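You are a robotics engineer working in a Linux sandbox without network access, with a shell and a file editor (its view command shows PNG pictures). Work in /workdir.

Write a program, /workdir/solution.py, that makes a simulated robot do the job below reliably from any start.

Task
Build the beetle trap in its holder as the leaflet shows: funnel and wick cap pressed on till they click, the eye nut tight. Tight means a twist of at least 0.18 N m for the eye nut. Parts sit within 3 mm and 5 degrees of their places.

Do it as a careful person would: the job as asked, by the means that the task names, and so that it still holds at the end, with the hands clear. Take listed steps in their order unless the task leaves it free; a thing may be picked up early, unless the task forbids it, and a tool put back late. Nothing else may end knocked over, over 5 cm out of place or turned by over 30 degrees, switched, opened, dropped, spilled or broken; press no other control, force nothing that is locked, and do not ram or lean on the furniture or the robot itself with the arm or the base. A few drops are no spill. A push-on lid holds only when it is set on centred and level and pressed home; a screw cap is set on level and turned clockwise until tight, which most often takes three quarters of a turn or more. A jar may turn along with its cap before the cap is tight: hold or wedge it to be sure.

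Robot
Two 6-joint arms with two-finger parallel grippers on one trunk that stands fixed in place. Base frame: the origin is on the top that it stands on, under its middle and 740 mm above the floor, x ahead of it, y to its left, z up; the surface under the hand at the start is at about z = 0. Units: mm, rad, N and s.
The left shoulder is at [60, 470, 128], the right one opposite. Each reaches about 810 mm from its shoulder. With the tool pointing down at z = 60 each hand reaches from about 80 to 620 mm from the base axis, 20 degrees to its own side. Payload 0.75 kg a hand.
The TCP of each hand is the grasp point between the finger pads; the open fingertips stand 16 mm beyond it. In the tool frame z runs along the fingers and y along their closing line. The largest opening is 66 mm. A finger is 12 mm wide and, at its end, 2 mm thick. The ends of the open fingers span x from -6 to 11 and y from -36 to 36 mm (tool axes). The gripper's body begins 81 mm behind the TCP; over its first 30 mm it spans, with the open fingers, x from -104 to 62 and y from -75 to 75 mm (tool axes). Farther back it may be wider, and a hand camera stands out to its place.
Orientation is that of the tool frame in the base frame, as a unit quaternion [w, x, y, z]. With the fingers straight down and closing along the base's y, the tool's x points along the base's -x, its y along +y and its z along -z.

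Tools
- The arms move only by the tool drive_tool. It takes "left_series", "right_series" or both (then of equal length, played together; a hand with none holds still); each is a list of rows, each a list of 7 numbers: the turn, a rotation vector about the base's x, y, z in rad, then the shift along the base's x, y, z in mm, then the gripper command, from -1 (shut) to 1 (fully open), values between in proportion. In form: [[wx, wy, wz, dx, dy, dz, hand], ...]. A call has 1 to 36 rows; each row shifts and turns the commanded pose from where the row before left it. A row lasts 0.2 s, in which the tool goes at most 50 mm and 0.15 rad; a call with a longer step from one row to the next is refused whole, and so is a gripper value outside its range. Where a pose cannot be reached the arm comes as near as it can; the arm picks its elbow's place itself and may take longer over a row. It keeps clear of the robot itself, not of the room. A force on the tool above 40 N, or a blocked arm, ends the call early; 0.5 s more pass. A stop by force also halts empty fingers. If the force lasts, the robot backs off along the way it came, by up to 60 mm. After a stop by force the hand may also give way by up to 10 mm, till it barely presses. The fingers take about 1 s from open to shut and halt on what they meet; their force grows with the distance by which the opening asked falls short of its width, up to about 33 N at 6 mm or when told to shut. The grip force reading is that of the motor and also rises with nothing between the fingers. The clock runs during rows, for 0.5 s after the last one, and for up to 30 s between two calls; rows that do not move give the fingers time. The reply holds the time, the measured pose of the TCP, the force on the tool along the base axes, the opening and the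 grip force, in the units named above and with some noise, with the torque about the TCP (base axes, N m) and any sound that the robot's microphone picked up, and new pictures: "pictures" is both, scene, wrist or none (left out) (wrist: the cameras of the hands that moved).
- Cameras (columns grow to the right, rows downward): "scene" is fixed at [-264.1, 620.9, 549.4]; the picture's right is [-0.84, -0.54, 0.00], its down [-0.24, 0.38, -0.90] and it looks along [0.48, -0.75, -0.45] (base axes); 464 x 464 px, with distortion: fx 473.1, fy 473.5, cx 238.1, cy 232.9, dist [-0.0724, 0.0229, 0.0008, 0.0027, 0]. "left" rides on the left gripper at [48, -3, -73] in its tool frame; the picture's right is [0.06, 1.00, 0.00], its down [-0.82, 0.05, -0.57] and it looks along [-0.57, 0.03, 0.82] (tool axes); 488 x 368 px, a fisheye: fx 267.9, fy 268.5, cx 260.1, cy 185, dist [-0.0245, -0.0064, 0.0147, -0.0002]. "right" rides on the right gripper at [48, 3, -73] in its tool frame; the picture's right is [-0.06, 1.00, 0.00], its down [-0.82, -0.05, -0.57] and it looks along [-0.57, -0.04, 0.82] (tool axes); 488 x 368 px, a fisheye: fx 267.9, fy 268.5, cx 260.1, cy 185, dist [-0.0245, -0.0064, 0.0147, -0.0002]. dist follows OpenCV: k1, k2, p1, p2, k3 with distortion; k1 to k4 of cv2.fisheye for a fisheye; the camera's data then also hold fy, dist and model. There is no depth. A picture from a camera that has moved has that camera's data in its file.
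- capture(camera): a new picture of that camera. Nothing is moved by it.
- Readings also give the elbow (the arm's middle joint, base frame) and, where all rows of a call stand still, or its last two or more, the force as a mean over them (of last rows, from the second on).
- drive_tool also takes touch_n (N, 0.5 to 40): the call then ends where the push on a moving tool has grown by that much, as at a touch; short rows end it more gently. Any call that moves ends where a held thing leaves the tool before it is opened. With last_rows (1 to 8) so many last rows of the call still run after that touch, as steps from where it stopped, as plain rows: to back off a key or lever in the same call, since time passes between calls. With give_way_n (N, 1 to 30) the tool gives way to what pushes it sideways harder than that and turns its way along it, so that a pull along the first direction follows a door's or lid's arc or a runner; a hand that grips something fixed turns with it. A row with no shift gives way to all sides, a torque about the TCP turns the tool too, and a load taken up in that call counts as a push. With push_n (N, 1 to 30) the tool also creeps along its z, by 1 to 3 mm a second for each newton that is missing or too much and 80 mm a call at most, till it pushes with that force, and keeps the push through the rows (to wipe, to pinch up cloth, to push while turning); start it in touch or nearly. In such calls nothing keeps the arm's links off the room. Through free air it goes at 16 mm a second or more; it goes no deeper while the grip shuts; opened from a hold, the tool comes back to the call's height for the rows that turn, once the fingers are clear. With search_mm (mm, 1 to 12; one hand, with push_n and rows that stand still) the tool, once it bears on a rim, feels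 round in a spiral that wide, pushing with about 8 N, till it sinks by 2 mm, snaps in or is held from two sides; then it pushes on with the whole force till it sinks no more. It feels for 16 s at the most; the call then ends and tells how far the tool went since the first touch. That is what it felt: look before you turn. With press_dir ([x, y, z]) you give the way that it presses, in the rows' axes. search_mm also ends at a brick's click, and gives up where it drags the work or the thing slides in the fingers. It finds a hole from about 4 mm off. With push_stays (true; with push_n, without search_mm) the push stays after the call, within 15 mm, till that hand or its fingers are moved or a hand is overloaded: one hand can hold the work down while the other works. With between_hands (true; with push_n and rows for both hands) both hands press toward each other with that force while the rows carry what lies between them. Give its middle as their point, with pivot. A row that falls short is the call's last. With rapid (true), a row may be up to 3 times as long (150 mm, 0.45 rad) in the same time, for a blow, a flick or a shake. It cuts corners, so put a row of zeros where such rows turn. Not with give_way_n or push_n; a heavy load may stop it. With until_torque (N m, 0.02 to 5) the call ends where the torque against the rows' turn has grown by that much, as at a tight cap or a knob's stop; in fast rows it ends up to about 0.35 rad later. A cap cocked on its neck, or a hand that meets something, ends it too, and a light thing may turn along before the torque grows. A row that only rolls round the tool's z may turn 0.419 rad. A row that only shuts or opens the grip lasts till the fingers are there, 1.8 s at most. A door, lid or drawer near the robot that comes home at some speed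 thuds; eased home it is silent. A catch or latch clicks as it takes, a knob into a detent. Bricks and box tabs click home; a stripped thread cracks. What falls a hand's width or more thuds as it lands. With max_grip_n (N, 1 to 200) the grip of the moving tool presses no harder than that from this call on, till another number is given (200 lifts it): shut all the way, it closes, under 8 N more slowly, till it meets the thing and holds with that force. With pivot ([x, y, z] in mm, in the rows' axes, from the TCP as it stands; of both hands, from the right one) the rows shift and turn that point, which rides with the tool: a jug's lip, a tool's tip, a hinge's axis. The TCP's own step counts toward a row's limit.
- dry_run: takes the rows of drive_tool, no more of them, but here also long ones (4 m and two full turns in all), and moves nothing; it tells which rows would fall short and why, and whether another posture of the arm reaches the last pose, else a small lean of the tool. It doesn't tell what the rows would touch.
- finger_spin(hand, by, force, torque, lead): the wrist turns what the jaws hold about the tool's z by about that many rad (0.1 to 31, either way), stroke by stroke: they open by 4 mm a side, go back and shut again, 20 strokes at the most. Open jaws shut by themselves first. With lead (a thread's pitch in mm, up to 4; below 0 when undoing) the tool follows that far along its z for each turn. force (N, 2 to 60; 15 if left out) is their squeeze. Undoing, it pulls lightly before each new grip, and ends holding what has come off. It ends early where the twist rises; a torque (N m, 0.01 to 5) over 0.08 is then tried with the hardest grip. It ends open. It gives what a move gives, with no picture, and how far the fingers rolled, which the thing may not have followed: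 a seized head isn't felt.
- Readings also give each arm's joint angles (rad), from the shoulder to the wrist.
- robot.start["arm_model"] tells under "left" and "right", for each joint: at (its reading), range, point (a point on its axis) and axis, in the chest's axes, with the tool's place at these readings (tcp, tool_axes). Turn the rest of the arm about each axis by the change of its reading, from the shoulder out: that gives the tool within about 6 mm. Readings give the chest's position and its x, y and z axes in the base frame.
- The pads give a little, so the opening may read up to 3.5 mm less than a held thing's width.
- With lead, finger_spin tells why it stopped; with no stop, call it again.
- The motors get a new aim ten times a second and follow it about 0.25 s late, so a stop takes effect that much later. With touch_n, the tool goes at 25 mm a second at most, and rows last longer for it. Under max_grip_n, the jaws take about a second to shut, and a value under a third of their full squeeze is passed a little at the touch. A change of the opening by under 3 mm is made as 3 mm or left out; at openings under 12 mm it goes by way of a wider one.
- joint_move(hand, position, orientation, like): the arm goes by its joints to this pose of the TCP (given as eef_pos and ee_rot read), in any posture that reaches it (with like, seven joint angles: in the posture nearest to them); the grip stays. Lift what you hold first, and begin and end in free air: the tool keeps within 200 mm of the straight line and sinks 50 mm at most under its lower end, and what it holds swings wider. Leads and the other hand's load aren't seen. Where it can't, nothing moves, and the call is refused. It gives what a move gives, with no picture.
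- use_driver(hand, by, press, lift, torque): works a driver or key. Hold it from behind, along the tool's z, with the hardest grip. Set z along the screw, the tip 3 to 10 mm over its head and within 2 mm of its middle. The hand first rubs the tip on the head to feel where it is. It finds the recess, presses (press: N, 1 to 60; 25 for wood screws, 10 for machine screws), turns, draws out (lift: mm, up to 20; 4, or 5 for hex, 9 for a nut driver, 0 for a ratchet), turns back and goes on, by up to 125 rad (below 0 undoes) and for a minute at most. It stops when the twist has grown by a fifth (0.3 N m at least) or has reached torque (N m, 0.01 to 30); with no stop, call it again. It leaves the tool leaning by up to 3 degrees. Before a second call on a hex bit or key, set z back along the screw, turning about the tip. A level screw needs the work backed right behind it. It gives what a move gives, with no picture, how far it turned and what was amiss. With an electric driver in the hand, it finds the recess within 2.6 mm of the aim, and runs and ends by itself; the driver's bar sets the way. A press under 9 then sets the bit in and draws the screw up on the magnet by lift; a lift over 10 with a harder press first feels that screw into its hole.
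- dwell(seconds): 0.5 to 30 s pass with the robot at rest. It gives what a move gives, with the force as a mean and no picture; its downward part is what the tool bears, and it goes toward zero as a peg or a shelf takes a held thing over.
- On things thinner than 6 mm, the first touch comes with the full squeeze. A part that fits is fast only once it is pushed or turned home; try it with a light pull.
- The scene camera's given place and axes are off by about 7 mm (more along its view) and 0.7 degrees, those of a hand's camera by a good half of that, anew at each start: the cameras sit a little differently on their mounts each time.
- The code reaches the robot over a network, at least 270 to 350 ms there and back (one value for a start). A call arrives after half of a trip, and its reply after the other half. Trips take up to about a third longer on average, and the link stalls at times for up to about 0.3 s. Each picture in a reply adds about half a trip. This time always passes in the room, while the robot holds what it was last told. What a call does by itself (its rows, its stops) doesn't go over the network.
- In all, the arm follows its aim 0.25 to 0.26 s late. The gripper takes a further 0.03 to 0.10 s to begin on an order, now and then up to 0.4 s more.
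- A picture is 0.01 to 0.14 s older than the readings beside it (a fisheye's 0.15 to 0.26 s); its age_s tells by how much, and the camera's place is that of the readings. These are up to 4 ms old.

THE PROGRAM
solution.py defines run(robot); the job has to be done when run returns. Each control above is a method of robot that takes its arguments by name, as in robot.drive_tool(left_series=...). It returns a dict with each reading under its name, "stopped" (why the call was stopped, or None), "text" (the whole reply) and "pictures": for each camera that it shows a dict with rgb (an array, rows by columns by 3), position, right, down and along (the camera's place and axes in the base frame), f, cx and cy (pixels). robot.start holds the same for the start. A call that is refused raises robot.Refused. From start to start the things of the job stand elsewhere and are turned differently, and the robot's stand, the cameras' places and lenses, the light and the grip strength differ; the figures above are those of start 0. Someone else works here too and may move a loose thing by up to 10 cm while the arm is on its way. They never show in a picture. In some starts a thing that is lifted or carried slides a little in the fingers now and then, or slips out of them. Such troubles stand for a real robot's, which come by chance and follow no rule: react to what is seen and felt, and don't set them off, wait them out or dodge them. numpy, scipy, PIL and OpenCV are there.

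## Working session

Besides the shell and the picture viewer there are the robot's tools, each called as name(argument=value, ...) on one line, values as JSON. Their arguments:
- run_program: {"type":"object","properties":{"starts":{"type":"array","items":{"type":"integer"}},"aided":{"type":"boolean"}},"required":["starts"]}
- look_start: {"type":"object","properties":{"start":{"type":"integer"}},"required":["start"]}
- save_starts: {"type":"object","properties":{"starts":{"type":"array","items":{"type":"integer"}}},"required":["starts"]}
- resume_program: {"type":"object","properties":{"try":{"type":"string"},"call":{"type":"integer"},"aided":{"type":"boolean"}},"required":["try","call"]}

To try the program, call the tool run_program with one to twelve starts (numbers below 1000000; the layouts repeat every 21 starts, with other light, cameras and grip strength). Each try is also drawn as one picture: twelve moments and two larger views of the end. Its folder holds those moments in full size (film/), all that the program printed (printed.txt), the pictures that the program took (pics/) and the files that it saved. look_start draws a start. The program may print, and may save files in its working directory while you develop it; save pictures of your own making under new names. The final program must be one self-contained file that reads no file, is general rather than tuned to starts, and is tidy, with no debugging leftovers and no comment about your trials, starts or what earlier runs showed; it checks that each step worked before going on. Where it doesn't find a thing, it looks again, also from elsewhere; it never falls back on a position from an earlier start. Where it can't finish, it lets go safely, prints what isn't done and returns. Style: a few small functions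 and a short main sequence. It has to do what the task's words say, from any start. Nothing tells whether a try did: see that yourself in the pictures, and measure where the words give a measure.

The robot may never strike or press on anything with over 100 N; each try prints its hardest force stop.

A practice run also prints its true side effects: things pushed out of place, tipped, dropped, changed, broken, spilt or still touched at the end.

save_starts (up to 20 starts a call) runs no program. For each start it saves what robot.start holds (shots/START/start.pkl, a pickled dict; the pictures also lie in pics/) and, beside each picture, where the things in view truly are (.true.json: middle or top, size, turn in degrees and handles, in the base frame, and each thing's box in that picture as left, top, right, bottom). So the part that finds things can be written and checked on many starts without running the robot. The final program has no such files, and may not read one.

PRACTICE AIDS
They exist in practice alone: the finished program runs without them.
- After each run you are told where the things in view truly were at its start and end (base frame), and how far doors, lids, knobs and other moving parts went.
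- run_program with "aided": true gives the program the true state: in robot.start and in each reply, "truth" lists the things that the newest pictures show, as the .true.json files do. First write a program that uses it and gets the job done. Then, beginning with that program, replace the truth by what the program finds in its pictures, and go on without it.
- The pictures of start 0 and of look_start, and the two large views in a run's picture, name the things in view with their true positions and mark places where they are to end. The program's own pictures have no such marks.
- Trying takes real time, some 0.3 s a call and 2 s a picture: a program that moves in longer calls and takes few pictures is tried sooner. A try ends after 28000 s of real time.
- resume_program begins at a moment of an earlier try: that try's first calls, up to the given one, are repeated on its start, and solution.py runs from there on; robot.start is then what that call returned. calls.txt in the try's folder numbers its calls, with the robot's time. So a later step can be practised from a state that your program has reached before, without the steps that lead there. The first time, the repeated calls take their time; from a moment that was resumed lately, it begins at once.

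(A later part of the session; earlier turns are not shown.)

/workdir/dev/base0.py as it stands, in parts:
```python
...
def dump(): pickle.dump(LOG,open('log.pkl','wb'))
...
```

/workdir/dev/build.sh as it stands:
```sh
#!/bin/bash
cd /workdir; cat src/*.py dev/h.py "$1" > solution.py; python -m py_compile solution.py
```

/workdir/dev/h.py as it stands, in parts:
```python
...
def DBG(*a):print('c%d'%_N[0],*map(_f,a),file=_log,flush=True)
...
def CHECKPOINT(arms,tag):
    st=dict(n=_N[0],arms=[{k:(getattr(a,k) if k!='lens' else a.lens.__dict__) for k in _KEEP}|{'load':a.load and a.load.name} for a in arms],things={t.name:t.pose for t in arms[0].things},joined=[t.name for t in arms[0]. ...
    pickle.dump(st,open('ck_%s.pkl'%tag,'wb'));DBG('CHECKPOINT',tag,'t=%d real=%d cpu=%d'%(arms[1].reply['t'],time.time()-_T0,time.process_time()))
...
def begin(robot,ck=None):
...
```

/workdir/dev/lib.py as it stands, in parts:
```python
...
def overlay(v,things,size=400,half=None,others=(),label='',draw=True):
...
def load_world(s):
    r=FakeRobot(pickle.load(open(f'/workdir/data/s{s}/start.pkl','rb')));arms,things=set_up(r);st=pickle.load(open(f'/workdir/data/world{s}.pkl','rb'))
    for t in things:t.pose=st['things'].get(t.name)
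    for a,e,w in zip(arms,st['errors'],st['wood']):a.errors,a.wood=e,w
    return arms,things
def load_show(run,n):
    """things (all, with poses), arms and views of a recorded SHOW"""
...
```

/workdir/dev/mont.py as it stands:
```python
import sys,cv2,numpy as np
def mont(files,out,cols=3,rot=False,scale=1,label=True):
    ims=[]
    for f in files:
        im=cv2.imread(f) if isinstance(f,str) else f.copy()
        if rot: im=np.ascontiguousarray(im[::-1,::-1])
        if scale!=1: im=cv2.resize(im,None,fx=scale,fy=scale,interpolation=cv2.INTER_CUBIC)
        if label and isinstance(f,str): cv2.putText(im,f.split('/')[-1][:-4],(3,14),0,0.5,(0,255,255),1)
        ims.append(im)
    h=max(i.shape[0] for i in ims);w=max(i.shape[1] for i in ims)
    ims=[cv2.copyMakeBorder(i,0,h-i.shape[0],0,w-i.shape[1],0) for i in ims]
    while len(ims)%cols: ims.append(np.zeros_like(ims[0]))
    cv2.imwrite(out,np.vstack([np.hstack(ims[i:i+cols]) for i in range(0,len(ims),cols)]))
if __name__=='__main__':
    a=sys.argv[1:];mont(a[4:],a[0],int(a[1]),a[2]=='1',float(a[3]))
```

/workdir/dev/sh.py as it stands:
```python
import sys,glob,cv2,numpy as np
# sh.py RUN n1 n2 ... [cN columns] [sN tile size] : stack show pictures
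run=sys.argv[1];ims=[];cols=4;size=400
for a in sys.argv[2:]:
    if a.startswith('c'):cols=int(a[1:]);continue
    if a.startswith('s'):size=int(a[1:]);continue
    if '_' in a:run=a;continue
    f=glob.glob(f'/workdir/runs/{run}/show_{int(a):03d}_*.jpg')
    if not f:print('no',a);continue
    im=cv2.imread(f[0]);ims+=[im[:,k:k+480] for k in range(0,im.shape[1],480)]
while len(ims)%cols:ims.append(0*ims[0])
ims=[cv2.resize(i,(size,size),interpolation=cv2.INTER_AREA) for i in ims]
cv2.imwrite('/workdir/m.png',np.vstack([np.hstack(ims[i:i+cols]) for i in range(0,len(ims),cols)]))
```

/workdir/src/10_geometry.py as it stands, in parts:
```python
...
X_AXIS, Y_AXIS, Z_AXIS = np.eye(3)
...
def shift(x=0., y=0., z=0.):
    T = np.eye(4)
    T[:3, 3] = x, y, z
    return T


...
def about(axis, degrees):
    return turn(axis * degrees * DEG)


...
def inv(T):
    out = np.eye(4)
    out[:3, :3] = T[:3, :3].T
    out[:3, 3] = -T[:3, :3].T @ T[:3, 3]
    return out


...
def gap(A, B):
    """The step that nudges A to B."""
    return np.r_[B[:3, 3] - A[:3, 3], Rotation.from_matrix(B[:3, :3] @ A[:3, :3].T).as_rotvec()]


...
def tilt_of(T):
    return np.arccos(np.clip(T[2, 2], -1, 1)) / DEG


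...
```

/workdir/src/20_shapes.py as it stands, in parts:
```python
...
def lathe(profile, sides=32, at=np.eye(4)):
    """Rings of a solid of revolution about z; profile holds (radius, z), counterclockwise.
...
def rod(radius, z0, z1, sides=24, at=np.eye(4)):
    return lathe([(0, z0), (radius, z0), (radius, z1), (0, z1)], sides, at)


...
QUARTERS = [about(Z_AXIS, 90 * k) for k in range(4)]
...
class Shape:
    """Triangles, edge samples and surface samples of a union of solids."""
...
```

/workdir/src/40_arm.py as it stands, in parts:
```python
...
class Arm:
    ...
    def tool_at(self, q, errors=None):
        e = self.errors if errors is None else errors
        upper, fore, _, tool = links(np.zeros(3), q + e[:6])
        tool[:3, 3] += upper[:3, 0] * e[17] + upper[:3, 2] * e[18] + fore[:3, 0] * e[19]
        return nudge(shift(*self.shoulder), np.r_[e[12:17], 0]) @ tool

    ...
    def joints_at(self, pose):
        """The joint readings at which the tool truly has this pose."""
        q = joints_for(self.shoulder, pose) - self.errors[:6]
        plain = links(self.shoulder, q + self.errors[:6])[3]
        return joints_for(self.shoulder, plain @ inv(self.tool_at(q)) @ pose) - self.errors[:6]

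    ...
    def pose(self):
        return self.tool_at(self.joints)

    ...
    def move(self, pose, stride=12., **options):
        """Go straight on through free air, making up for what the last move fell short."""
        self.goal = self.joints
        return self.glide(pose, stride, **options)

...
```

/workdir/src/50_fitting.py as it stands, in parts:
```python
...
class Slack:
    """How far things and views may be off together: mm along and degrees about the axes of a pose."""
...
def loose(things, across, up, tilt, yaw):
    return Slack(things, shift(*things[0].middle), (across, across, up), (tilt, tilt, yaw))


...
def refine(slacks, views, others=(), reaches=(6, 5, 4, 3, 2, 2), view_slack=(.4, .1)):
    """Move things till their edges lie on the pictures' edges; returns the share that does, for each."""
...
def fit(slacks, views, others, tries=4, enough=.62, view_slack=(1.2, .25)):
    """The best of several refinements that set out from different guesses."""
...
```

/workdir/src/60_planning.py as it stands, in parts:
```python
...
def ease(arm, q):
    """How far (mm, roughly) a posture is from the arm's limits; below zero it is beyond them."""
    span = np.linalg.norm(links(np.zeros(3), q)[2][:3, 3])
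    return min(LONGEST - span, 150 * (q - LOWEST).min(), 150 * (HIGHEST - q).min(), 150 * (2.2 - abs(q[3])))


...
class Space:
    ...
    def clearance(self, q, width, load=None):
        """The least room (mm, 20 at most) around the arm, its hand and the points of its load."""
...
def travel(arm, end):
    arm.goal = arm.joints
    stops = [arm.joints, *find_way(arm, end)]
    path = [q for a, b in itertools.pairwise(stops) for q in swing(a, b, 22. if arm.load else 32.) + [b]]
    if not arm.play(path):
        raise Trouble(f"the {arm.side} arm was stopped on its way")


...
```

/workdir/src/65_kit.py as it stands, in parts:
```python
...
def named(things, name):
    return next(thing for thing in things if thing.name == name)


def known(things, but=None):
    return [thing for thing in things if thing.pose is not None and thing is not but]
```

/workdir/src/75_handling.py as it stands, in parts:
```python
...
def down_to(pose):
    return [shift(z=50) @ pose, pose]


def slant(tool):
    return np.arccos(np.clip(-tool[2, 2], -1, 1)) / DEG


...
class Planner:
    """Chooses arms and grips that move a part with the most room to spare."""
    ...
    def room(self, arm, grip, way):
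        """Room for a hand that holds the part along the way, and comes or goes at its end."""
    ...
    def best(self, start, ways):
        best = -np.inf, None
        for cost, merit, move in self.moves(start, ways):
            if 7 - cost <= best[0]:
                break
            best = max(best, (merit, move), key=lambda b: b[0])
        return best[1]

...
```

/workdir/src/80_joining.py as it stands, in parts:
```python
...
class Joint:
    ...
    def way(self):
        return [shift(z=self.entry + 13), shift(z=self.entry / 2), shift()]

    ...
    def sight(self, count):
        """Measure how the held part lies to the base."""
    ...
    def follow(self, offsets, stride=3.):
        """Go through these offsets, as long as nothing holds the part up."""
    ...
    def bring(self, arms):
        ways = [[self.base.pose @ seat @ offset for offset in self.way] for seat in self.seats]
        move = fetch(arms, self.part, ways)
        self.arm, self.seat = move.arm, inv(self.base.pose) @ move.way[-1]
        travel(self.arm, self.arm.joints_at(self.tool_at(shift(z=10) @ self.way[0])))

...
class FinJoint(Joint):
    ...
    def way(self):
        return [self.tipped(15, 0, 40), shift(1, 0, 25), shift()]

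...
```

```bash
cd /workdir && cat runs/023_start2/dbg.txt; python dev/sh.py 023_start2 2 3 4 c3 s450
```

```text
c290 moves roof ('right', 10)
c295 recheck roof 0.83 [0.3 0.8 0.6 -0.1 0.0 0.1]
c299 take [0.2 0.9 -0.5 -0.0 -0.2 0.1]
c300 grip roof 31.00 32.00 33.30
c310 measure roof 0.71 0.50 0.55 0.68 0.70 0.70 [-0.9 -0.4 1.3 0.1 -0.1 -0.4] now [-0.5 -0.5 42.9 -0.1 -0.9 -0.7]
c311 follow [0.0 0.0 39.0] [-0.2 -1.5 -1.0 -0.1 -0.0 -0.1]
c312 follow [0.0 0.0 36.0] [-0.5 -0.4 -0.2 0.2 0.3 0.1]
c313 follow [0.0 0.0 33.0] [-0.4 0.0 2.1 0.1 0.3 -0.0]
c314 follow [0.0 0.0 23.0] [0.5 0.0 -1.7 -0.1 -0.3 0.3]
c315 follow [0.0 0.0 19.0] [0.2 0.6 0.0 -0.2 -0.2 0.3]
c316 follow [0.0 0.0 15.0] [0.5 0.5 -0.3 0.2 0.1 -0.4]
c317 stud [-0.2 0.2 0.0] 0.98 [0.5 0.5 14.7 0.2 0.1 -0.4]
c318 follow [0.0 0.0 14.5] [0.1 -0.1 0.3 -0.1 0.3 -0.3]
c319 follow [0.0 0.0 5.0] [0.7 0.1 0.3 -0.2 -0.2 0.1]
c320 press 4 [0.6 -0.7 -0.3 0.0 -0.2 0.2] [7.0 10.2 11.7]
c321 relaxed [0.5 -0.7 -0.3 0.0 -0.2 0.2] [2.5 3.9 3.8]
c328 measure roof 0.75 0.58 0.00 0.20 0.56 0.20 [-0.6 0.2 -0.9 0.0 0.4 0.4] now [-0.3 -0.7 -1.2 0.1 0.3 0.5]
c328 CHECKPOINT roof t=967 real=385 cpu=9
```

View /workdir/m.png

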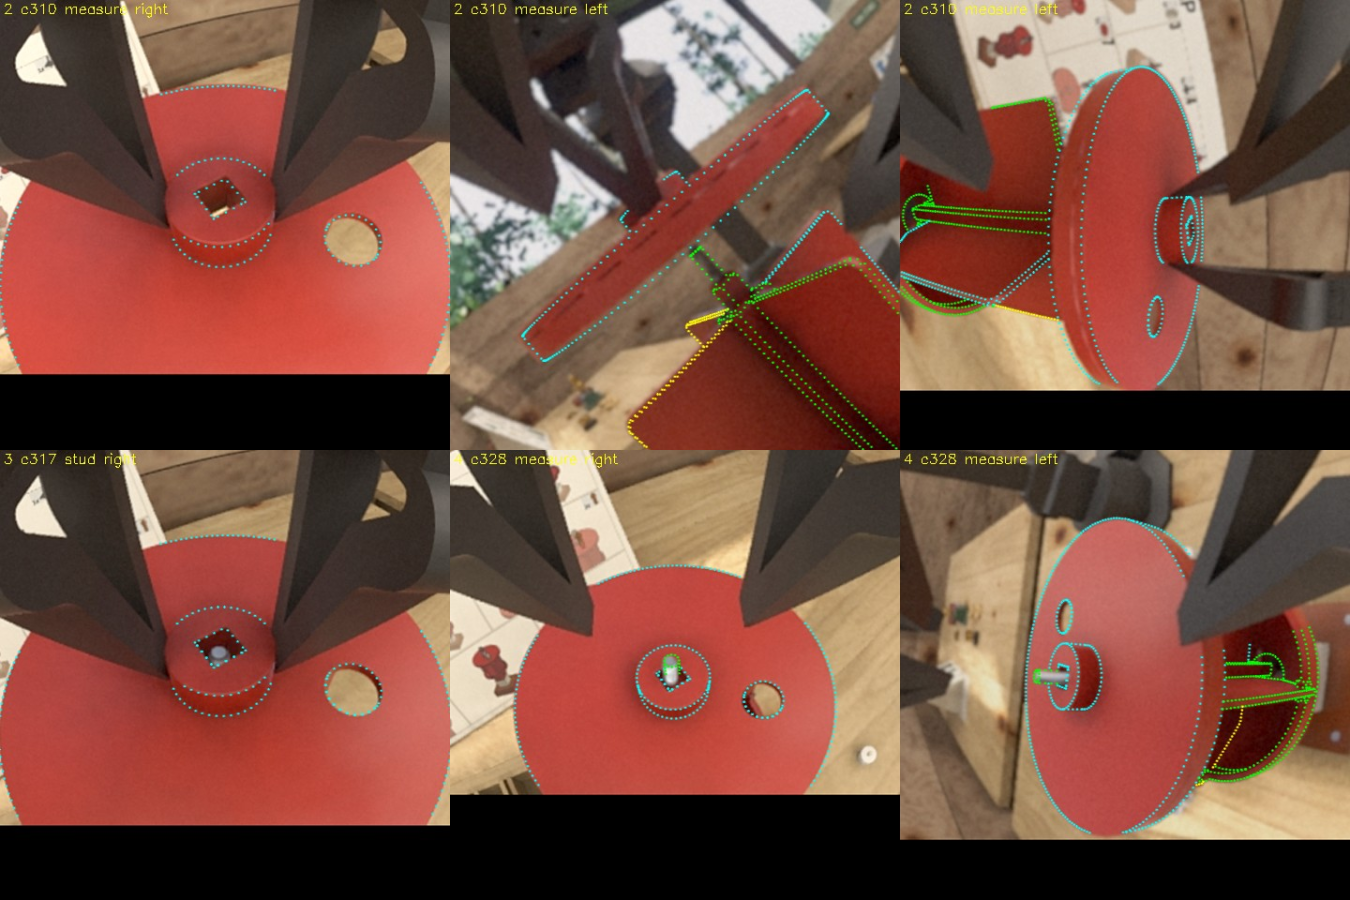

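```bash
cd /workdir && export OMP_NUM_THREADS=1 OPENBLAS_NUM_THREADS=1 && cat >> dev/lib.py <<'E'
def build_to(things,last):
    """nominal poses of the trap up to and including the named part"""
    N=lambda k:named(things,k);H=N('holder').pose;H=min((H@Q for Q in QUARTERS),key=lambda T:-T[0,0]);F=H@shift(z=74.5);R=F@about(Z_AXIS,-90)@shift(z=160.5)
    for n,p in [('jar',H@shift(z=8)),('strainer',H@shift(z=11)),('funnel',F),*[(f'fin {k+1}',F@QUARTERS[k]@shift(39,0,42.5)) for k in range(4)],('roof',R),('nut',R@shift(z=24)),('vial',R@shift(30,-30,-29)),('cap',R@shift(30,-30,21))]:
        N(n).pose=p;N(n).joined=True
        if n==last:break
    return N
E
cat > dev/p5.py <<'E'
exec(open('/workdir/dev/lib.py').read())
for s in eval(sys.argv[1]):
    arms,things=load_world(s);N=build_to(things,'roof');nut=N('nut')
    if nut.pose is None:print(s,'no nut');continue
    S=N('roof').pose@shift(z=24)
    ways=[[S@about(Z_AXIS,y)@o for o in (shift(z=27),shift(z=10),shift(z=10)@about(Z_AXIS,-40),shift(z=9)@about(Z_AXIS,-80))] for y in range(0,180,20)]
    t=time.time();P=Planner(arms,nut);m=P.best(nut.pose,ways)
    print(s,nut.pose[:3,3].round(),round(tilt_of(nut.pose)),len(nut.grips),m and (m.arm.side,round(slant(nut.pose@m.grip.pose)),round(slant(m.way[-1]@m.grip.pose)),round(P.room(m.arm,m.grip,m.way),1),round(P.room(m.arm,m.grip,down_to(nut.pose)),1)),round(time.time()-t,1))
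E
python dev/p5.py "range(0,21,2)" > /tmp/a.txt & python dev/p5.py "range(1,21,2)" > /tmp/b.txt; wait; sort -n /tmp/a.txt /tmp/b.txt
```

```text
0 [ 263. -292.   14.] 105 94 None 4.1
1 [ -10. -329.   14.] 104 94 None 6.0
2 [ 458. -270.   15.] 106 94 None 5.1
3 [ 389. -219.   15.] 107 94 None 4.0
4 [ 312. -317.   15.] 107 94 None 5.3
5 [ 153. -218.   15.] 105 94 None 5.6
6 [ 189. -343.   14.] 104 94 None 5.4
7 [361. -95.  14.] 104 94 None 4.1
8 [  23. -295.   14.] 104 94 None 6.6
9 [ 267. -294.   14.] 105 94 None 5.6
10 [ 136. -342.   14.] 104 94 None 4.9
11 [ 134. -317.   14.] 105 94 None 7.3
12 [ 91. -25.  14.] 105 94 None 6.4
13 [ 219. -463.   15.] 106 94 None 6.7
14 [ 206. -341.   14.] 105 94 None 6.6
15 [ 261. -236.   14.] 104 94 None 5.3
16 [ 186. -400.   14.] 104 94 None 5.2
17 [ 150. -355.   14.] 104 94 None 5.2
18 [ 170. -410.   14.] 104 94 None 7.1
19 no nut
20 [ 188. -125.   14.] 104 94 None 6.1
```

```bash
cd /workdir && export OMP_NUM_THREADS=1 OPENBLAS_NUM_THREADS=1 && cat > dev/p6.py <<'E'
exec(open('/workdir/dev/lib.py').read())
s=int(sys.argv[1])
arms,things=load_world(s);N=build_to(things,'roof');nut=N('nut');arm=arms[1]
S=N('roof').pose@shift(z=24);P=Planner(arms,nut);sp=P.spaces[arm]
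for g in nut.grips:
    if abs(g.pose[0,1])<.9:continue
    pick=[sp.clearance(arm.joints_at(nut.pose@g.pose),w) for w in (20,38)],ease(arm,arm.joints_at(nut.pose@g.pose))
    if slant(nut.pose@g.pose)>60:continue
    row=[]
    for y in range(0,360,30):
        q=arm.joints_at(S@about(Z_AXIS,y)@shift(z=10)@g.pose);row.append('%3.0f/%2.0f'%(min(ease(arm,q),99),sp.clearance(q,20)))
    print('%3.0f %3.0f'%(slant(nut.pose@g.pose),slant(g.pose)),'%2.0f'%np.sign(g.pose[2,0]),'%4.1f %4.1f %3.0f |'%(*pick[0],pick[1]),*row)
E
python dev/p6.py 4
```

```text
 57  50  1 -2.9 -2.9  30 | -42/-23 -102/-29 -117/-29 -90/-24 -18/-9  46/ 8  99/ 8  99/ 9   5/ 9  99/ 8  90/ 8  24/ 8
 52  55  1 -2.1 -2.1  32 | -46/-23 -107/-28 -126/-27 -93/-24 -22/-11  45/ 8  99/ 8  96/ 8  14/ 9  99/ 8  90/ 8  22/ 8
 47  60  1  2.4  2.4  34 | -50/-22 -110/-25 -134/-25 -94/-27 -25/-12  43/ 8  99/ 8  90/ 8  29/ 8  99/ 8  89/ 8  20/ 8
 42  65  1  6.1  6.1  37 | -52/-24 -112/-26 -141/-29 -95/-27 -27/-13  41/ 8  99/ 8  86/ 8  15/ 8  99/ 8  88/ 8  18/ 7
 37  70  1  6.0  6.0  40 | -53/-28 -113/-27 -145/-28 -95/-25 -29/-14  39/ 8  99/ 8  85/ 8  -0/ 8  99/ 8  86/ 8  16/ 6
 32  75  1  6.0  6.0  44 | -54/-29 -111/-29 -141/-27 -93/-28 -31/-15  36/ 8  99/ 8  87/ 8  -2/ 8  99/ 9  83/ 8  14/ 4
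 27  80  1  6.1  6.1  49 | -55/-27 -108/-29 -133/-27 -90/-27 -33/-16  33/ 8  99/ 8  66/ 8 -26/ 8  96/ 9  79/ 8  11/ 3
 22  85  1  6.3  6.3  55 | -56/-29 -103/-28 -125/-26 -87/-29 -34/-16  29/ 5  95/ 5  42/ 5 -64/ 5  78/ 5  74/ 5   8/ 1
 17  90  1  6.5  6.5  62 | -56/-29 -98/-28 -117/-27 -82/-24 -36/-17  26/-1  83/-1  21/-1 -83/-1  61/-1  69/-1   5/-1
 12  95  1  6.7  6.7  71 | -57/-28 -91/-28 -117/-28 -85/-27 -38/-17  22/-2  71/-2   2/-2 -94/-2  45/-2  63/-2   2/-2
  7 100  1  7.0  7.0  82 | -58/-26 -85/-26 -122/-27 -86/-26 -40/-18  17/-3  60/-2 -13/-2 -101/-2  31/-2  57/-2  -2/-4
  2 105  1  7.4  7.4  95 | -59/-24 -89/-27 -126/-26 -86/-26 -42/-18  12/-2  49/-2 -26/-2 -106/-2  19/-2  50/-3  -5/-6
  3 110  1  7.4  7.4  90 | -59/-23 -93/-29 -129/-28 -86/-27 -44/-19   7/-3  38/-3 -37/-3 -109/-3   8/-3  42/-3  -9/-8
  8 115  1  7.1  7.1  81 | -61/-24 -94/-29 -125/-27 -86/-27 -46/-21   2/-3  28/-4 -46/-4 -112/-4  -2/-3  34/-3 -13/-10
 13 120  1  7.0  7.0  73 | -62/-24 -94/-29 -125/-27 -86/-27 -48/-23  -4/-6  18/-3 -55/-4 -114/-3 -12/-4  25/-3 -18/-12
 18 125  1  6.9  6.9  68 | -63/-25 -93/-29 -126/-27 -86/-28 -51/-26 -10/-9   8/-4 -62/-3 -116/-4 -20/-3  17/-3 -23/-15
 23 130  1  6.8  6.8  66 | -64/-26 -93/-29 -127/-27 -85/-29 -53/-27 -16/-12  -3/-4 -69/-4 -117/-4 -29/-4   8/-5 -28/-17
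 23 130 -1  6.2  6.2  66 | -64/-28 -90/-27 -129/-28 -83/-28 -53/-26 -16/-12  -2/-3 -68/-2 -117/-4 -28/-3   8/-4 -28/-17
 18 125 -1  6.4  6.4  69 | -62/-27 -90/-27 -127/-28 -84/-28 -50/-24 -10/-9   8/-3 -61/-3 -115/-3 -19/-3  17/-3 -23/-14
 13 120 -1  6.6  6.6  74 | -61/-26 -91/-28 -127/-27 -84/-27 -48/-23  -4/-6  18/-3 -54/-2 -114/-3 -11/-3  25/-2 -18/-12
  8 115 -1  6.9  6.9  81 | -60/-25 -90/-27 -127/-27 -84/-26 -46/-21   2/-3  28/-3 -45/-2 -111/-3  -1/-3  34/-2 -14/-10
  3 110 -1  7.3  7.3  91 | -59/-24 -89/-27 -129/-29 -84/-26 -44/-20   7/-2  38/-2 -36/-3 -109/-2   9/-2  42/-2 -10/-8
  2 105 -1  7.4  7.4 101 | -58/-25 -82/-28 -126/-27 -84/-26 -42/-19  12/-2  49/-2 -25/-3 -105/-2  20/-2  50/-2  -6/-6
  7 100 -1  7.2  7.2 112 | -58/-27 -84/-28 -123/-28 -84/-26 -40/-17  17/-2  60/-3 -11/-2 -100/-2  32/-2  57/-2  -2/-4
 12  95 -1  7.0  7.0 123 | -57/-28 -90/-27 -118/-27 -81/-26 -38/-17  21/-2  71/-2   4/-2 -92/-2  46/-2  63/-3   1/-2
 17  90 -1  6.9  6.9 135 | -57/-29 -97/-28 -115/-28 -82/-25 -37/-16  25/ 0  83/-0  23/-0 -81/ 0  62/-0  69/-0   5/-0
 22  85 -1  6.8  6.8 139 | -56/-28 -102/-29 -124/-28 -86/-27 -35/-16  29/ 5  95/ 5  45/ 5 -60/ 5  79/ 5  74/ 5   8/ 1
 27  80 -1  6.8  6.8 131 | -56/-27 -107/-25 -132/-28 -90/-27 -33/-15  32/ 8  99/ 8  69/ 8 -18/ 8  98/ 8  79/ 8  10/ 3
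 32  75 -1  0.7  0.7 119 | -55/-27 -111/-29 -140/-27 -93/-28 -32/-15  35/ 7  99/ 8  87/ 8  -3/ 7  99/ 8  82/ 8  13/ 4
 37  70 -1 -3.3 -3.3 107 | -54/-26 -112/-26 -145/-25 -95/-29 -30/-14  38/ 7  99/ 8  85/ 8   1/ 7  99/ 8  85/ 8  15/ 6
 42  65 -1 -2.7 -2.7  96 | -52/-28 -113/-27 -142/-24 -95/-28 -28/-13  41/ 7  99/ 8  86/ 8  17/ 7  99/ 8  88/ 8  18/ 7
 47  60 -1 -8.4 -8.4  85 | -50/-25 -111/-27 -135/-26 -95/-27 -25/-12  43/ 7  99/ 8  90/ 8  35/ 7  99/ 8  89/ 8  20/ 7
 52  55 -1 -22.3 -22.3  74 | -47/-23 -108/-28 -127/-27 -93/-25 -22/-11  44/ 7  99/ 7  97/ 8  53/ 7  99/ 8  90/ 8  22/ 7
 57  50 -1 -36.0 -36.0  63 | -43/-23 -103/-28 -119/-30 -90/-24 -19/-9  46/ 7  99/ 7  99/ 8  72/ 8  99/ 8  89/ 8  24/ 8
```

```bash
cd /workdir && export OMP_NUM_THREADS=1 OPENBLAS_NUM_THREADS=1 && sed -i 's/for o in (shift(z=27).*for y in range(0,180,20)\]/for o in (shift(z=27),shift(z=10),shift(z=10)@about(Z_AXIS,-25),shift(z=9)@about(Z_AXIS,-50))] for y in range(0,360,15)]/' dev/p5.py; python dev/p5.py "range(0,21,2)" > /tmp/a.txt & python dev/p5.py "range(1,21,2)" > /tmp/b.txt; wait; sort -n /tmp/a.txt /tmp/b.txt
```

```text
0 [ 263. -292.   14.] 105 94 ('right', 25, 80, np.float64(7.6), np.float64(5.2)) 16.8
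1 [ -10. -329.   14.] 104 94 ('right', 39, 65, np.float64(7.4), np.float64(6.5)) 23.1
2 [ 458. -270.   15.] 106 94 ('right', 41, 65, np.float64(7.3), np.float64(6.6)) 20.3
3 [ 389. -219.   15.] 107 94 None 20.5
4 [ 312. -317.   15.] 107 94 ('right', 27, 80, np.float64(7.6), np.float64(6.8)) 23.5
5 [ 153. -218.   15.] 105 94 ('right', 25, 80, np.float64(7.7), np.float64(6.1)) 21.8
6 [ 189. -343.   14.] 104 94 ('right', 39, 65, np.float64(7.6), np.float64(6.6)) 23.4
7 [361. -95.  14.] 104 94 None 17.8
8 [  23. -295.   14.] 104 94 ('right', 39, 65, np.float64(7.3), np.float64(6.5)) 23.9
9 [ 267. -294.   14.] 105 94 ('right', 40, 64, np.float64(7.4), np.float64(6.8)) 19.5
10 [ 136. -342.   14.] 104 94 ('right', 39, 65, np.float64(7.4), np.float64(6.5)) 22.6
11 [ 134. -317.   14.] 105 94 ('right', 40, 65, np.float64(7.4), np.float64(6.4)) 27.1
12 [ 91. -25.  14.] 105 94 None 22.7
13 [ 219. -463.   15.] 106 94 ('right', 41, 65, np.float64(7.4), np.float64(7.0)) 25.6
14 [ 206. -341.   14.] 105 94 ('right', 35, 70, np.float64(7.4), np.float64(6.5)) 22.8
15 [ 261. -236.   14.] 104 94 None 22.3
16 [ 186. -400.   14.] 104 94 ('right', 29, 74, np.float64(7.6), np.float64(6.7)) 21.3
17 [ 150. -355.   14.] 104 94 ('right', 39, 65, np.float64(7.4), np.float64(6.3)) 21.6
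18 [ 170. -410.   14.] 104 94 ('right', 29, 75, np.float64(7.4), np.float64(6.2)) 22.7
19 no nut
20 [ 188. -125.   14.] 104 94 ('right', 19, 85, np.float64(5.0), np.float64(6.4)) 19.5
```

```bash
cd /workdir && cat > dev/r8.py <<'E'
class NutJoint(Joint):
    @property
    def way(self):
        return [shift(z=27), shift(z=10), shift(z=10) @ about(Z_AXIS, -25), shift(z=9) @ about(Z_AXIS, -50)]
def run(robot):
    arms,things=begin(robot,'023_start2/ck_roof.pkl');N=lambda n:named(things,n)
    try:
        N('roof').pose=N('roof').pose@shift(z=-1.5)
        j=NutJoint(N('nut'),N('roof'),[shift(z=24)@about(Z_AXIS,y) for y in range(0,360,15)],13.5,(0,0,15))
        j.bring(arms);arm=j.arm;j.seat=j.seat@inv(j.way[-1]);travel(arm,arm.joints_at(j.tool_at(shift(z=33))))
        arm.move(j.tool_at(j.way[0]),6.);j.sight(2);CHECKPOINT(arms,'hover');pickle.dump(j.seat,open('seat.pkl','wb'))
        DBG(j.follow([shift(z=h) for h in (22,19,16.5,13,10,7)]))
        j.sight(1);CHECKPOINT(arms,'on')
    except Exception:DBG(traceback.format_exc())
E
dev/build.sh dev/r8.py
```

```text
(no output)
```

resume_program(try="023_start2", call=328)

```text
start 2: the program ran to its end; ended at 1087 s after 31 calls; force stops 0; side effects: bt eye is still touched; picture: runs/024_start2/film.png
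truly, at the start (base frame, mm): catch jar middle [174.0, -129.0, 38.0], turned 69.0 degrees; drain strainer middle [359.0, 244.0, 29.0], turned -9.0 degrees; trap fin middle [331.0, 122.0, 70.0], turned 2.0 degrees; trap fin middle [332.0, 77.0, 70.0], turned 2.0 degrees; trap fin middle [334.0, 32.0, 70.0], turned 2.0 degrees; trap fin middle [335.0, -13.0, 70.0], turned 2.0 degrees; trap roof middle [304.0, -524.0, 12.0], turned -41.0 degrees; lure vial middle [105.0, -19.0, 30.0], turned -98.0 degrees; trap funnel middle [290.0, -310.0, 99.0], turned -90.0 degrees; eye nut middle [467.0, -287.0, 8.0], turned 43.0 degrees; wick cap middle [163.0, -321.0, 10.0], turned 110.0 degrees
truly, at the end (base frame, mm): catch jar middle [290.0, -140.0, 46.0], turned -90.0 degrees; trap fin middle [290.0, -101.0, 179.0], turned 90.0 degrees; trap fin middle [251.0, -140.0, 179.0], turned -179.0 degrees; trap roof middle [290.0, -140.0, 247.0], turned -89.0 degrees; lure vial middle [105.0, -19.0, 30.0], turned -98.0 degrees; trap funnel middle [290.0, -140.0, 174.0], turned 90.0 degrees; eye nut middle [289.0, -139.0, 290.0], turned 168.0 degrees; wick cap middle [163.0, -321.0, 10.0], turned 110.0 degrees; fin rack middle [309.0, 54.0, 22.0], turned -88.0 degrees; trap leaflet middle [563.0, -16.0, 133.0], turned -80.0 degrees
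```

```bash
cd /workdir && cat runs/024_start2/dbg.txt; python dev/sh.py 024_start2 1 2 3 c3 s450
```

```text
c328 moves nut ('right', 65)
c332 recheck nut 0.77 [1.6 1.2 -0.6 0.3 0.3 -6.6]
c336 take [1.2 0.7 4.1 0.2 -0.5 0.2]
c337 grip nut 17.60 20.00 33.10
c350 measure nut 0.40 0.75 [-1.2 0.2 0.3 -4.2 -1.9 -1.5] now [-0.5 0.7 27.3 -4.0 -2.3 -1.2]
c350 CHECKPOINT hover t=1048 real=189 cpu=20
c351 follow [0.0 0.0 22.0] [-1.3 0.8 -0.1 -0.3 0.1 -0.3]
c352 follow [0.0 0.0 19.0] [-0.8 -0.3 2.2 -0.3 0.3 -0.2]
c353 follow [0.0 0.0 16.5] [1.1 0.2 -2.2 0.3 -0.2 0.2]
c354 follow [0.0 0.0 13.0] [-0.5 -0.2 0.2 0.3 -0.0 -0.4]
c355 follow [0.0 0.0 10.0] [0.6 -1.1 0.7 -0.5 0.2 0.5]
c356 follow [0.0 0.0 7.0] [-0.3 0.5 -0.2 0.1 0.2 0.1]
c356 True
c359 measure nut 0.40 0.77 [0.7 -0.5 -0.9 0.2 0.7 0.5] now [0.4 0.0 5.9 0.4 0.8 0.7]
c359 CHECKPOINT on t=1083 real=213 cpu=22
```

View /workdir/m.png

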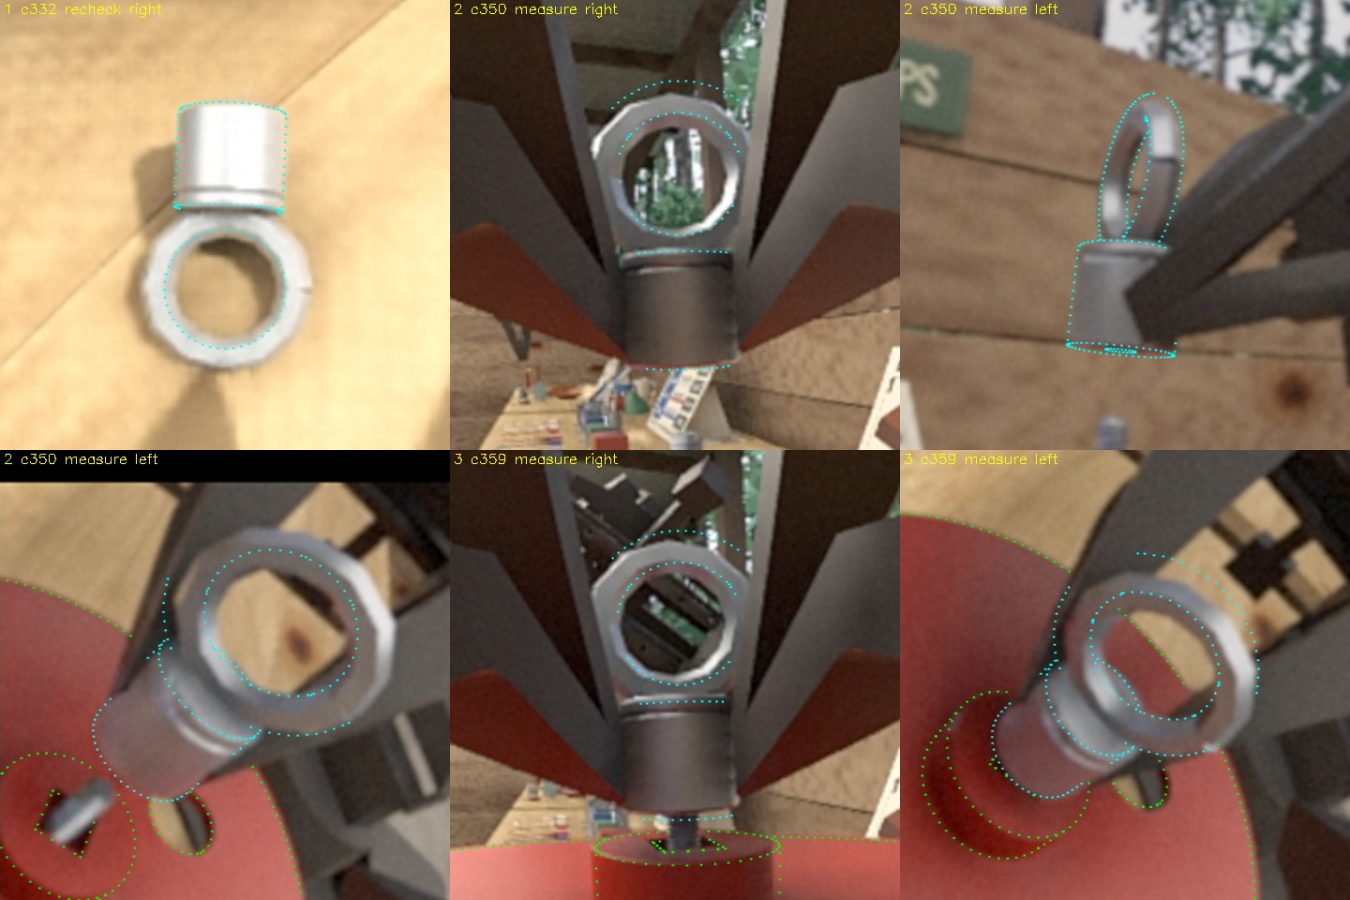

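```bash
cd /workdir && export OMP_NUM_THREADS=1 OPENBLAS_NUM_THREADS=1 && cat > dev/m6.py <<'E'
exec(open('/workdir/dev/lib.py').read())
ims=[]
for n in (2,3):
    arms,things,views,own=load_show('024_start2',n);N=lambda k:named(things,k)
    nut,roof=N('nut'),N('roof');b=nut.pose
    for v in views:ims.append(overlay(v,[nut],400,half=0,draw=False))
    slacks=[loose([nut],3,3,6,10),loose([roof],1.5,1,.7,1),Slack([nut,views[0]],views[0].pose,2,.5)]
    sup=fit(slacks,views,known(things)+own,tries=12,enough=.9);print(sup.values(),gap(b,nut.pose)*[1,1,1,57,57,57],gap(shift(),inv(roof.pose@shift(z=24))@nut.pose)*[1,1,1,57,57,57])
    for v in views:v.pose=v.fitted;ims.append(overlay(v,[nut],400,half=0,others=own))
ims=[ims[i] for i in (0,1,2,6,7,3,4,5,8,9)]
cv2.imwrite('m.png',np.vstack([np.hstack(ims[i:i+5]) for i in range(0,len(ims),5)]))
E
python dev/m6.py
```

```text
dict_values([np.float64(0.4176716281660691), np.float64(0.7514013703336982)]) [-0.07  0.05  0.58  0.08  0.17 -1.72] [   0.94    0.32   27.22   -5.09    2.09 -107.52]
dict_values([np.float64(0.4355400038531057), np.float64(0.7682671789717682)]) [-0.17 -0.02  0.24  0.38 -0.25  3.68] [  -0.09   -0.27    5.86    0.84    0.7  -100.12]
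```

View /workdir/m.png

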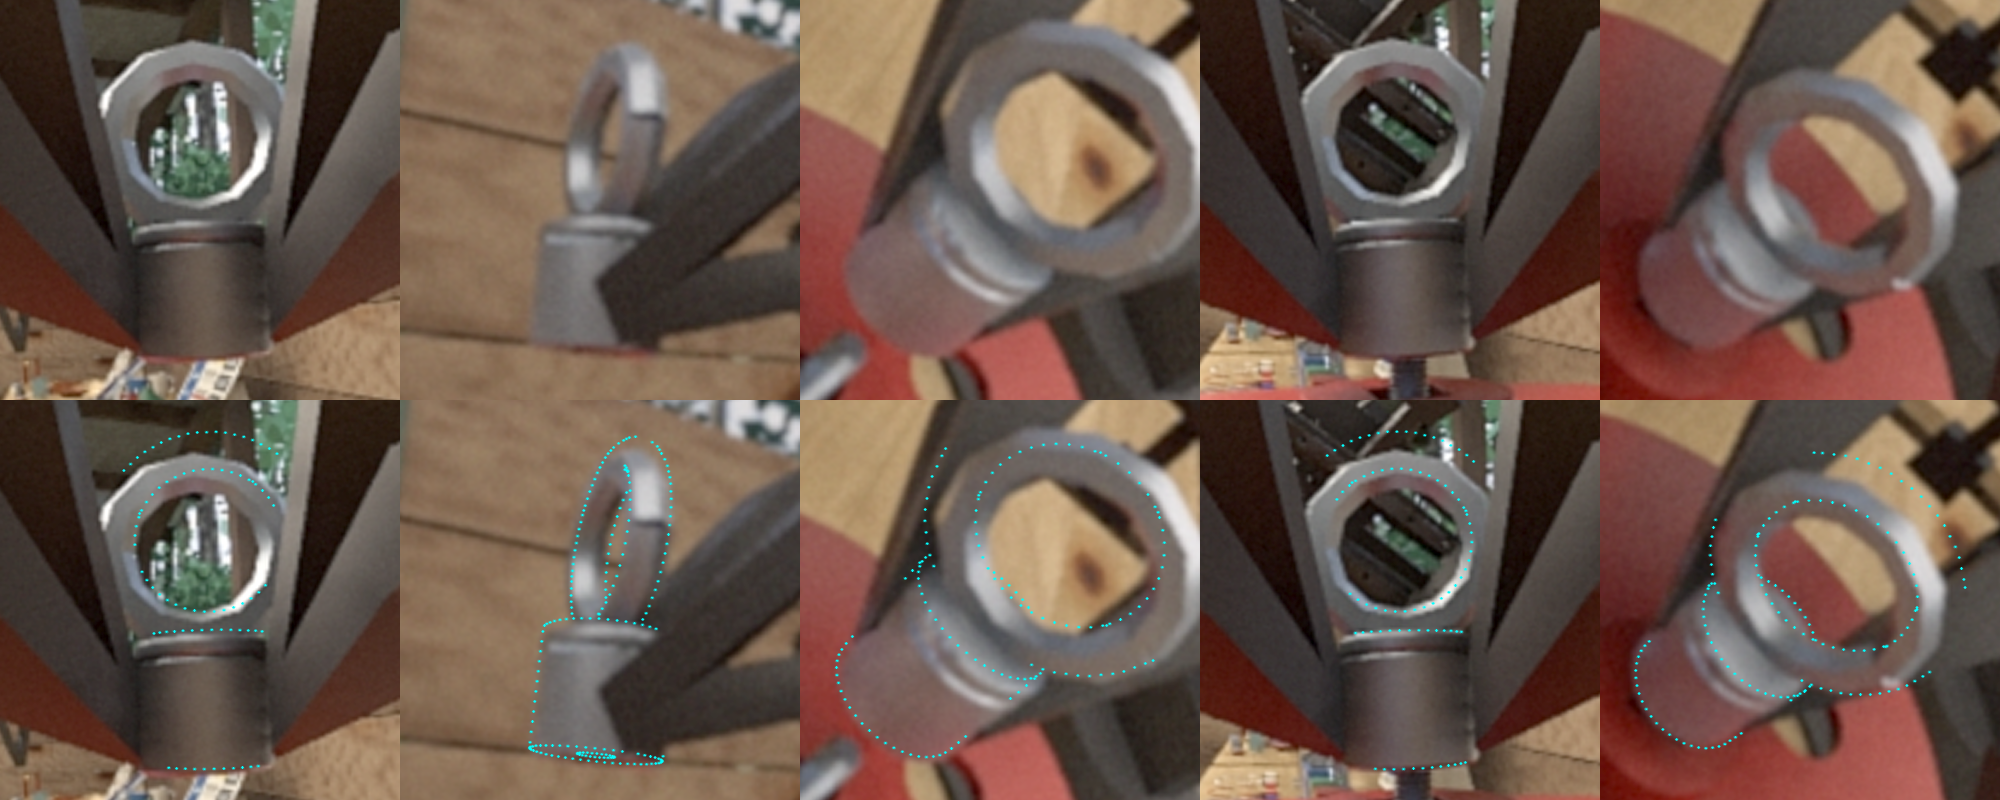

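```bash
cd /workdir && export OMP_NUM_THREADS=1 OPENBLAS_NUM_THREADS=1 && cat > dev/m7.py <<'E'
exec(open('/workdir/dev/lib.py').read())
def mk(rb,hb,zc,ro,ri,t):
    return Shape([rod(rb,0,hb,24),lathe([(ri,-t),(ro,-t),(ro,t),(ri,t),(ri,-t)],24,shift(z=zc)@about(X_AXIS,90))],1.5)
D=[load_show('024_start2',n) for n in (1,2,3)]
def score(p,keep=False):
    sh=mk(*p);tot=[]
    for k,(arms,things,views,own) in enumerate(D):
        nut,roof=named(things,'nut'),named(things,'roof');nut.shape=sh;h=nut.pose,roof.pose
        sl=[loose([nut],3,3,6,10)]+([loose([roof],1.5,1,.7,1),Slack([nut,views[0]],views[0].pose,2,.5)] if k else [])
        tot.append(refine(sl,views,own,(5,4,3,2,2),(1.2,.25))[nut])
        if not keep:nut.pose,roof.pose=h
    return np.array(tot)
p=np.array([10,18,32.,16.3,11,2.5]);score(p,1);best=score(p,1);print(best)
for step in (.6,.4,.25):
    for i in range(6):
        for d in (step,-step):
            while True:
                q=p.copy();q[i]+=d;s=score(q)
                if s@[1,2,2]<=best@[1,2,2]+.003:break
                p,best=q,score(q,1)
    print(p,best,flush=True)
ims=[]
for arms,things,views,own in D:
    for v in views:v.pose=v.fitted;ims.append(overlay(v,[named(things,'nut')],500,half=0,others=own))
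    print(gap(shift(),inv(named(things,'roof').pose@shift(z=24))@named(things,'nut').pose)*[1,1,1,57,57,57],named(things,'nut').pose[:3,3])
cv2.imwrite('m.png',np.vstack([np.hstack(ims[i:i+3]) for i in range(0,len(ims),3)]))
E
time python dev/m7.py
```

```text
[0.65 0.4  0.42]
[10.6 18.  32.  15.1 11.6  3.1] [0.74 0.47 0.45]
[10.2 18.  32.  15.1 10.8  3.1] [0.76 0.52 0.43]
[10.2  18.   32.   15.1  10.8   2.85] [0.76 0.53 0.42]
[ 130.67  160.36 -242.82   43.82  116.58   79.95] [ 459.98 -269.38   15.17]
[   1.52   -0.37   27.22   -3.06   -0.62 -105.21] [ 297.69 -140.77  285.88]
[  2.11  -1.71   4.05   0.43  -0.94 -98.97] [ 296.17 -142.02  262.88]
real	0m11.792s
user	0m11.731s
sys	0m0.072s
```

View /workdir/m.png

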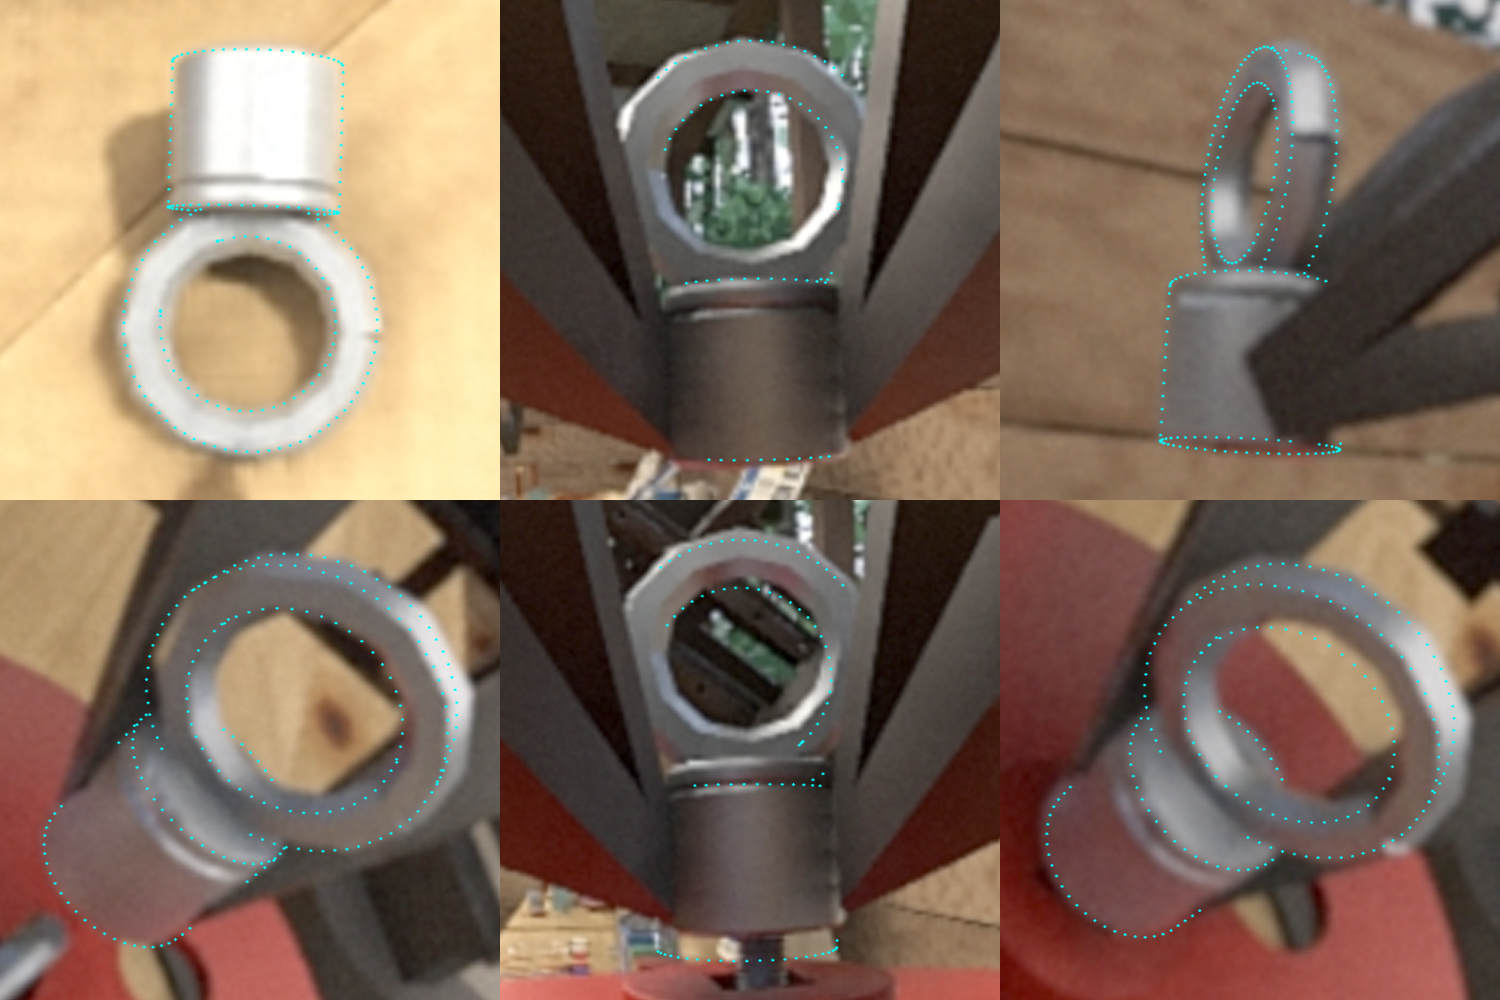

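```bash
cd /workdir && export OMP_NUM_THREADS=1 OPENBLAS_NUM_THREADS=1 && python - <<'E'
s=open('dev/m7.py').read()
s=s.replace("""def mk(rb,hb,zc,ro,ri,t):
    return Shape([rod(rb,0,hb,24),lathe([(ri,-t),(ro,-t),(ro,t),(ri,t),(ri,-t)],24,shift(z=zc)@about(X_AXIS,90))],1.5)""","""def mk(rb,hb,zc,R,r,t):
    return Shape([rod(rb,0,hb,24),lathe([(R+r*np.cos(a),t*np.sin(a)) for a in np.arange(13)*np.pi/6],12,shift(z=zc)@about(X_AXIS,90)@about(Z_AXIS,15))],1.5)""")
s=s.replace("p=np.array([10,18,32.,16.3,11,2.5])","p=np.array([10,18.5,32.5,12.8,3.1,3.1])").replace("sl=[loose([nut],3,3,6,10)]","sl=[loose([nut],1,1,3,6)]").replace("(.6,.4,.25)","(.4,.3,.2)")
s=s.replace("p,best=q,score(q,1)","p,best=q,s").replace("ims=[]","score(p,1);ims=[]").replace("score(p,1);best=score(p,1)","best=score(p)")
open('dev/m7.py','w').write(s)
E
time python dev/m7.py
```

```text
[0.81 0.6  0.54]
[10.  18.5 32.5 12.8  3.1  3.1] [0.81 0.6  0.54]
[10.  18.5 32.5 12.8  3.1  3.1] [0.81 0.6  0.54]
[10.  18.5 32.5 12.8  3.1  3.1] [0.81 0.6  0.54]
[ 130.06  159.65 -245.08   48.62  111.35   87.29] [ 459.26 -268.78   12.91]
[   1.12   -0.     27.01   -2.05    1.26 -105.13] [ 298.17 -140.49  285.24]
[   0.31   -0.02    5.81    2.71    0.78 -101.5 ] [ 297.91 -140.11  264.23]
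real	0m9.169s
user	0m9.111s
sys	0m0.064s
```

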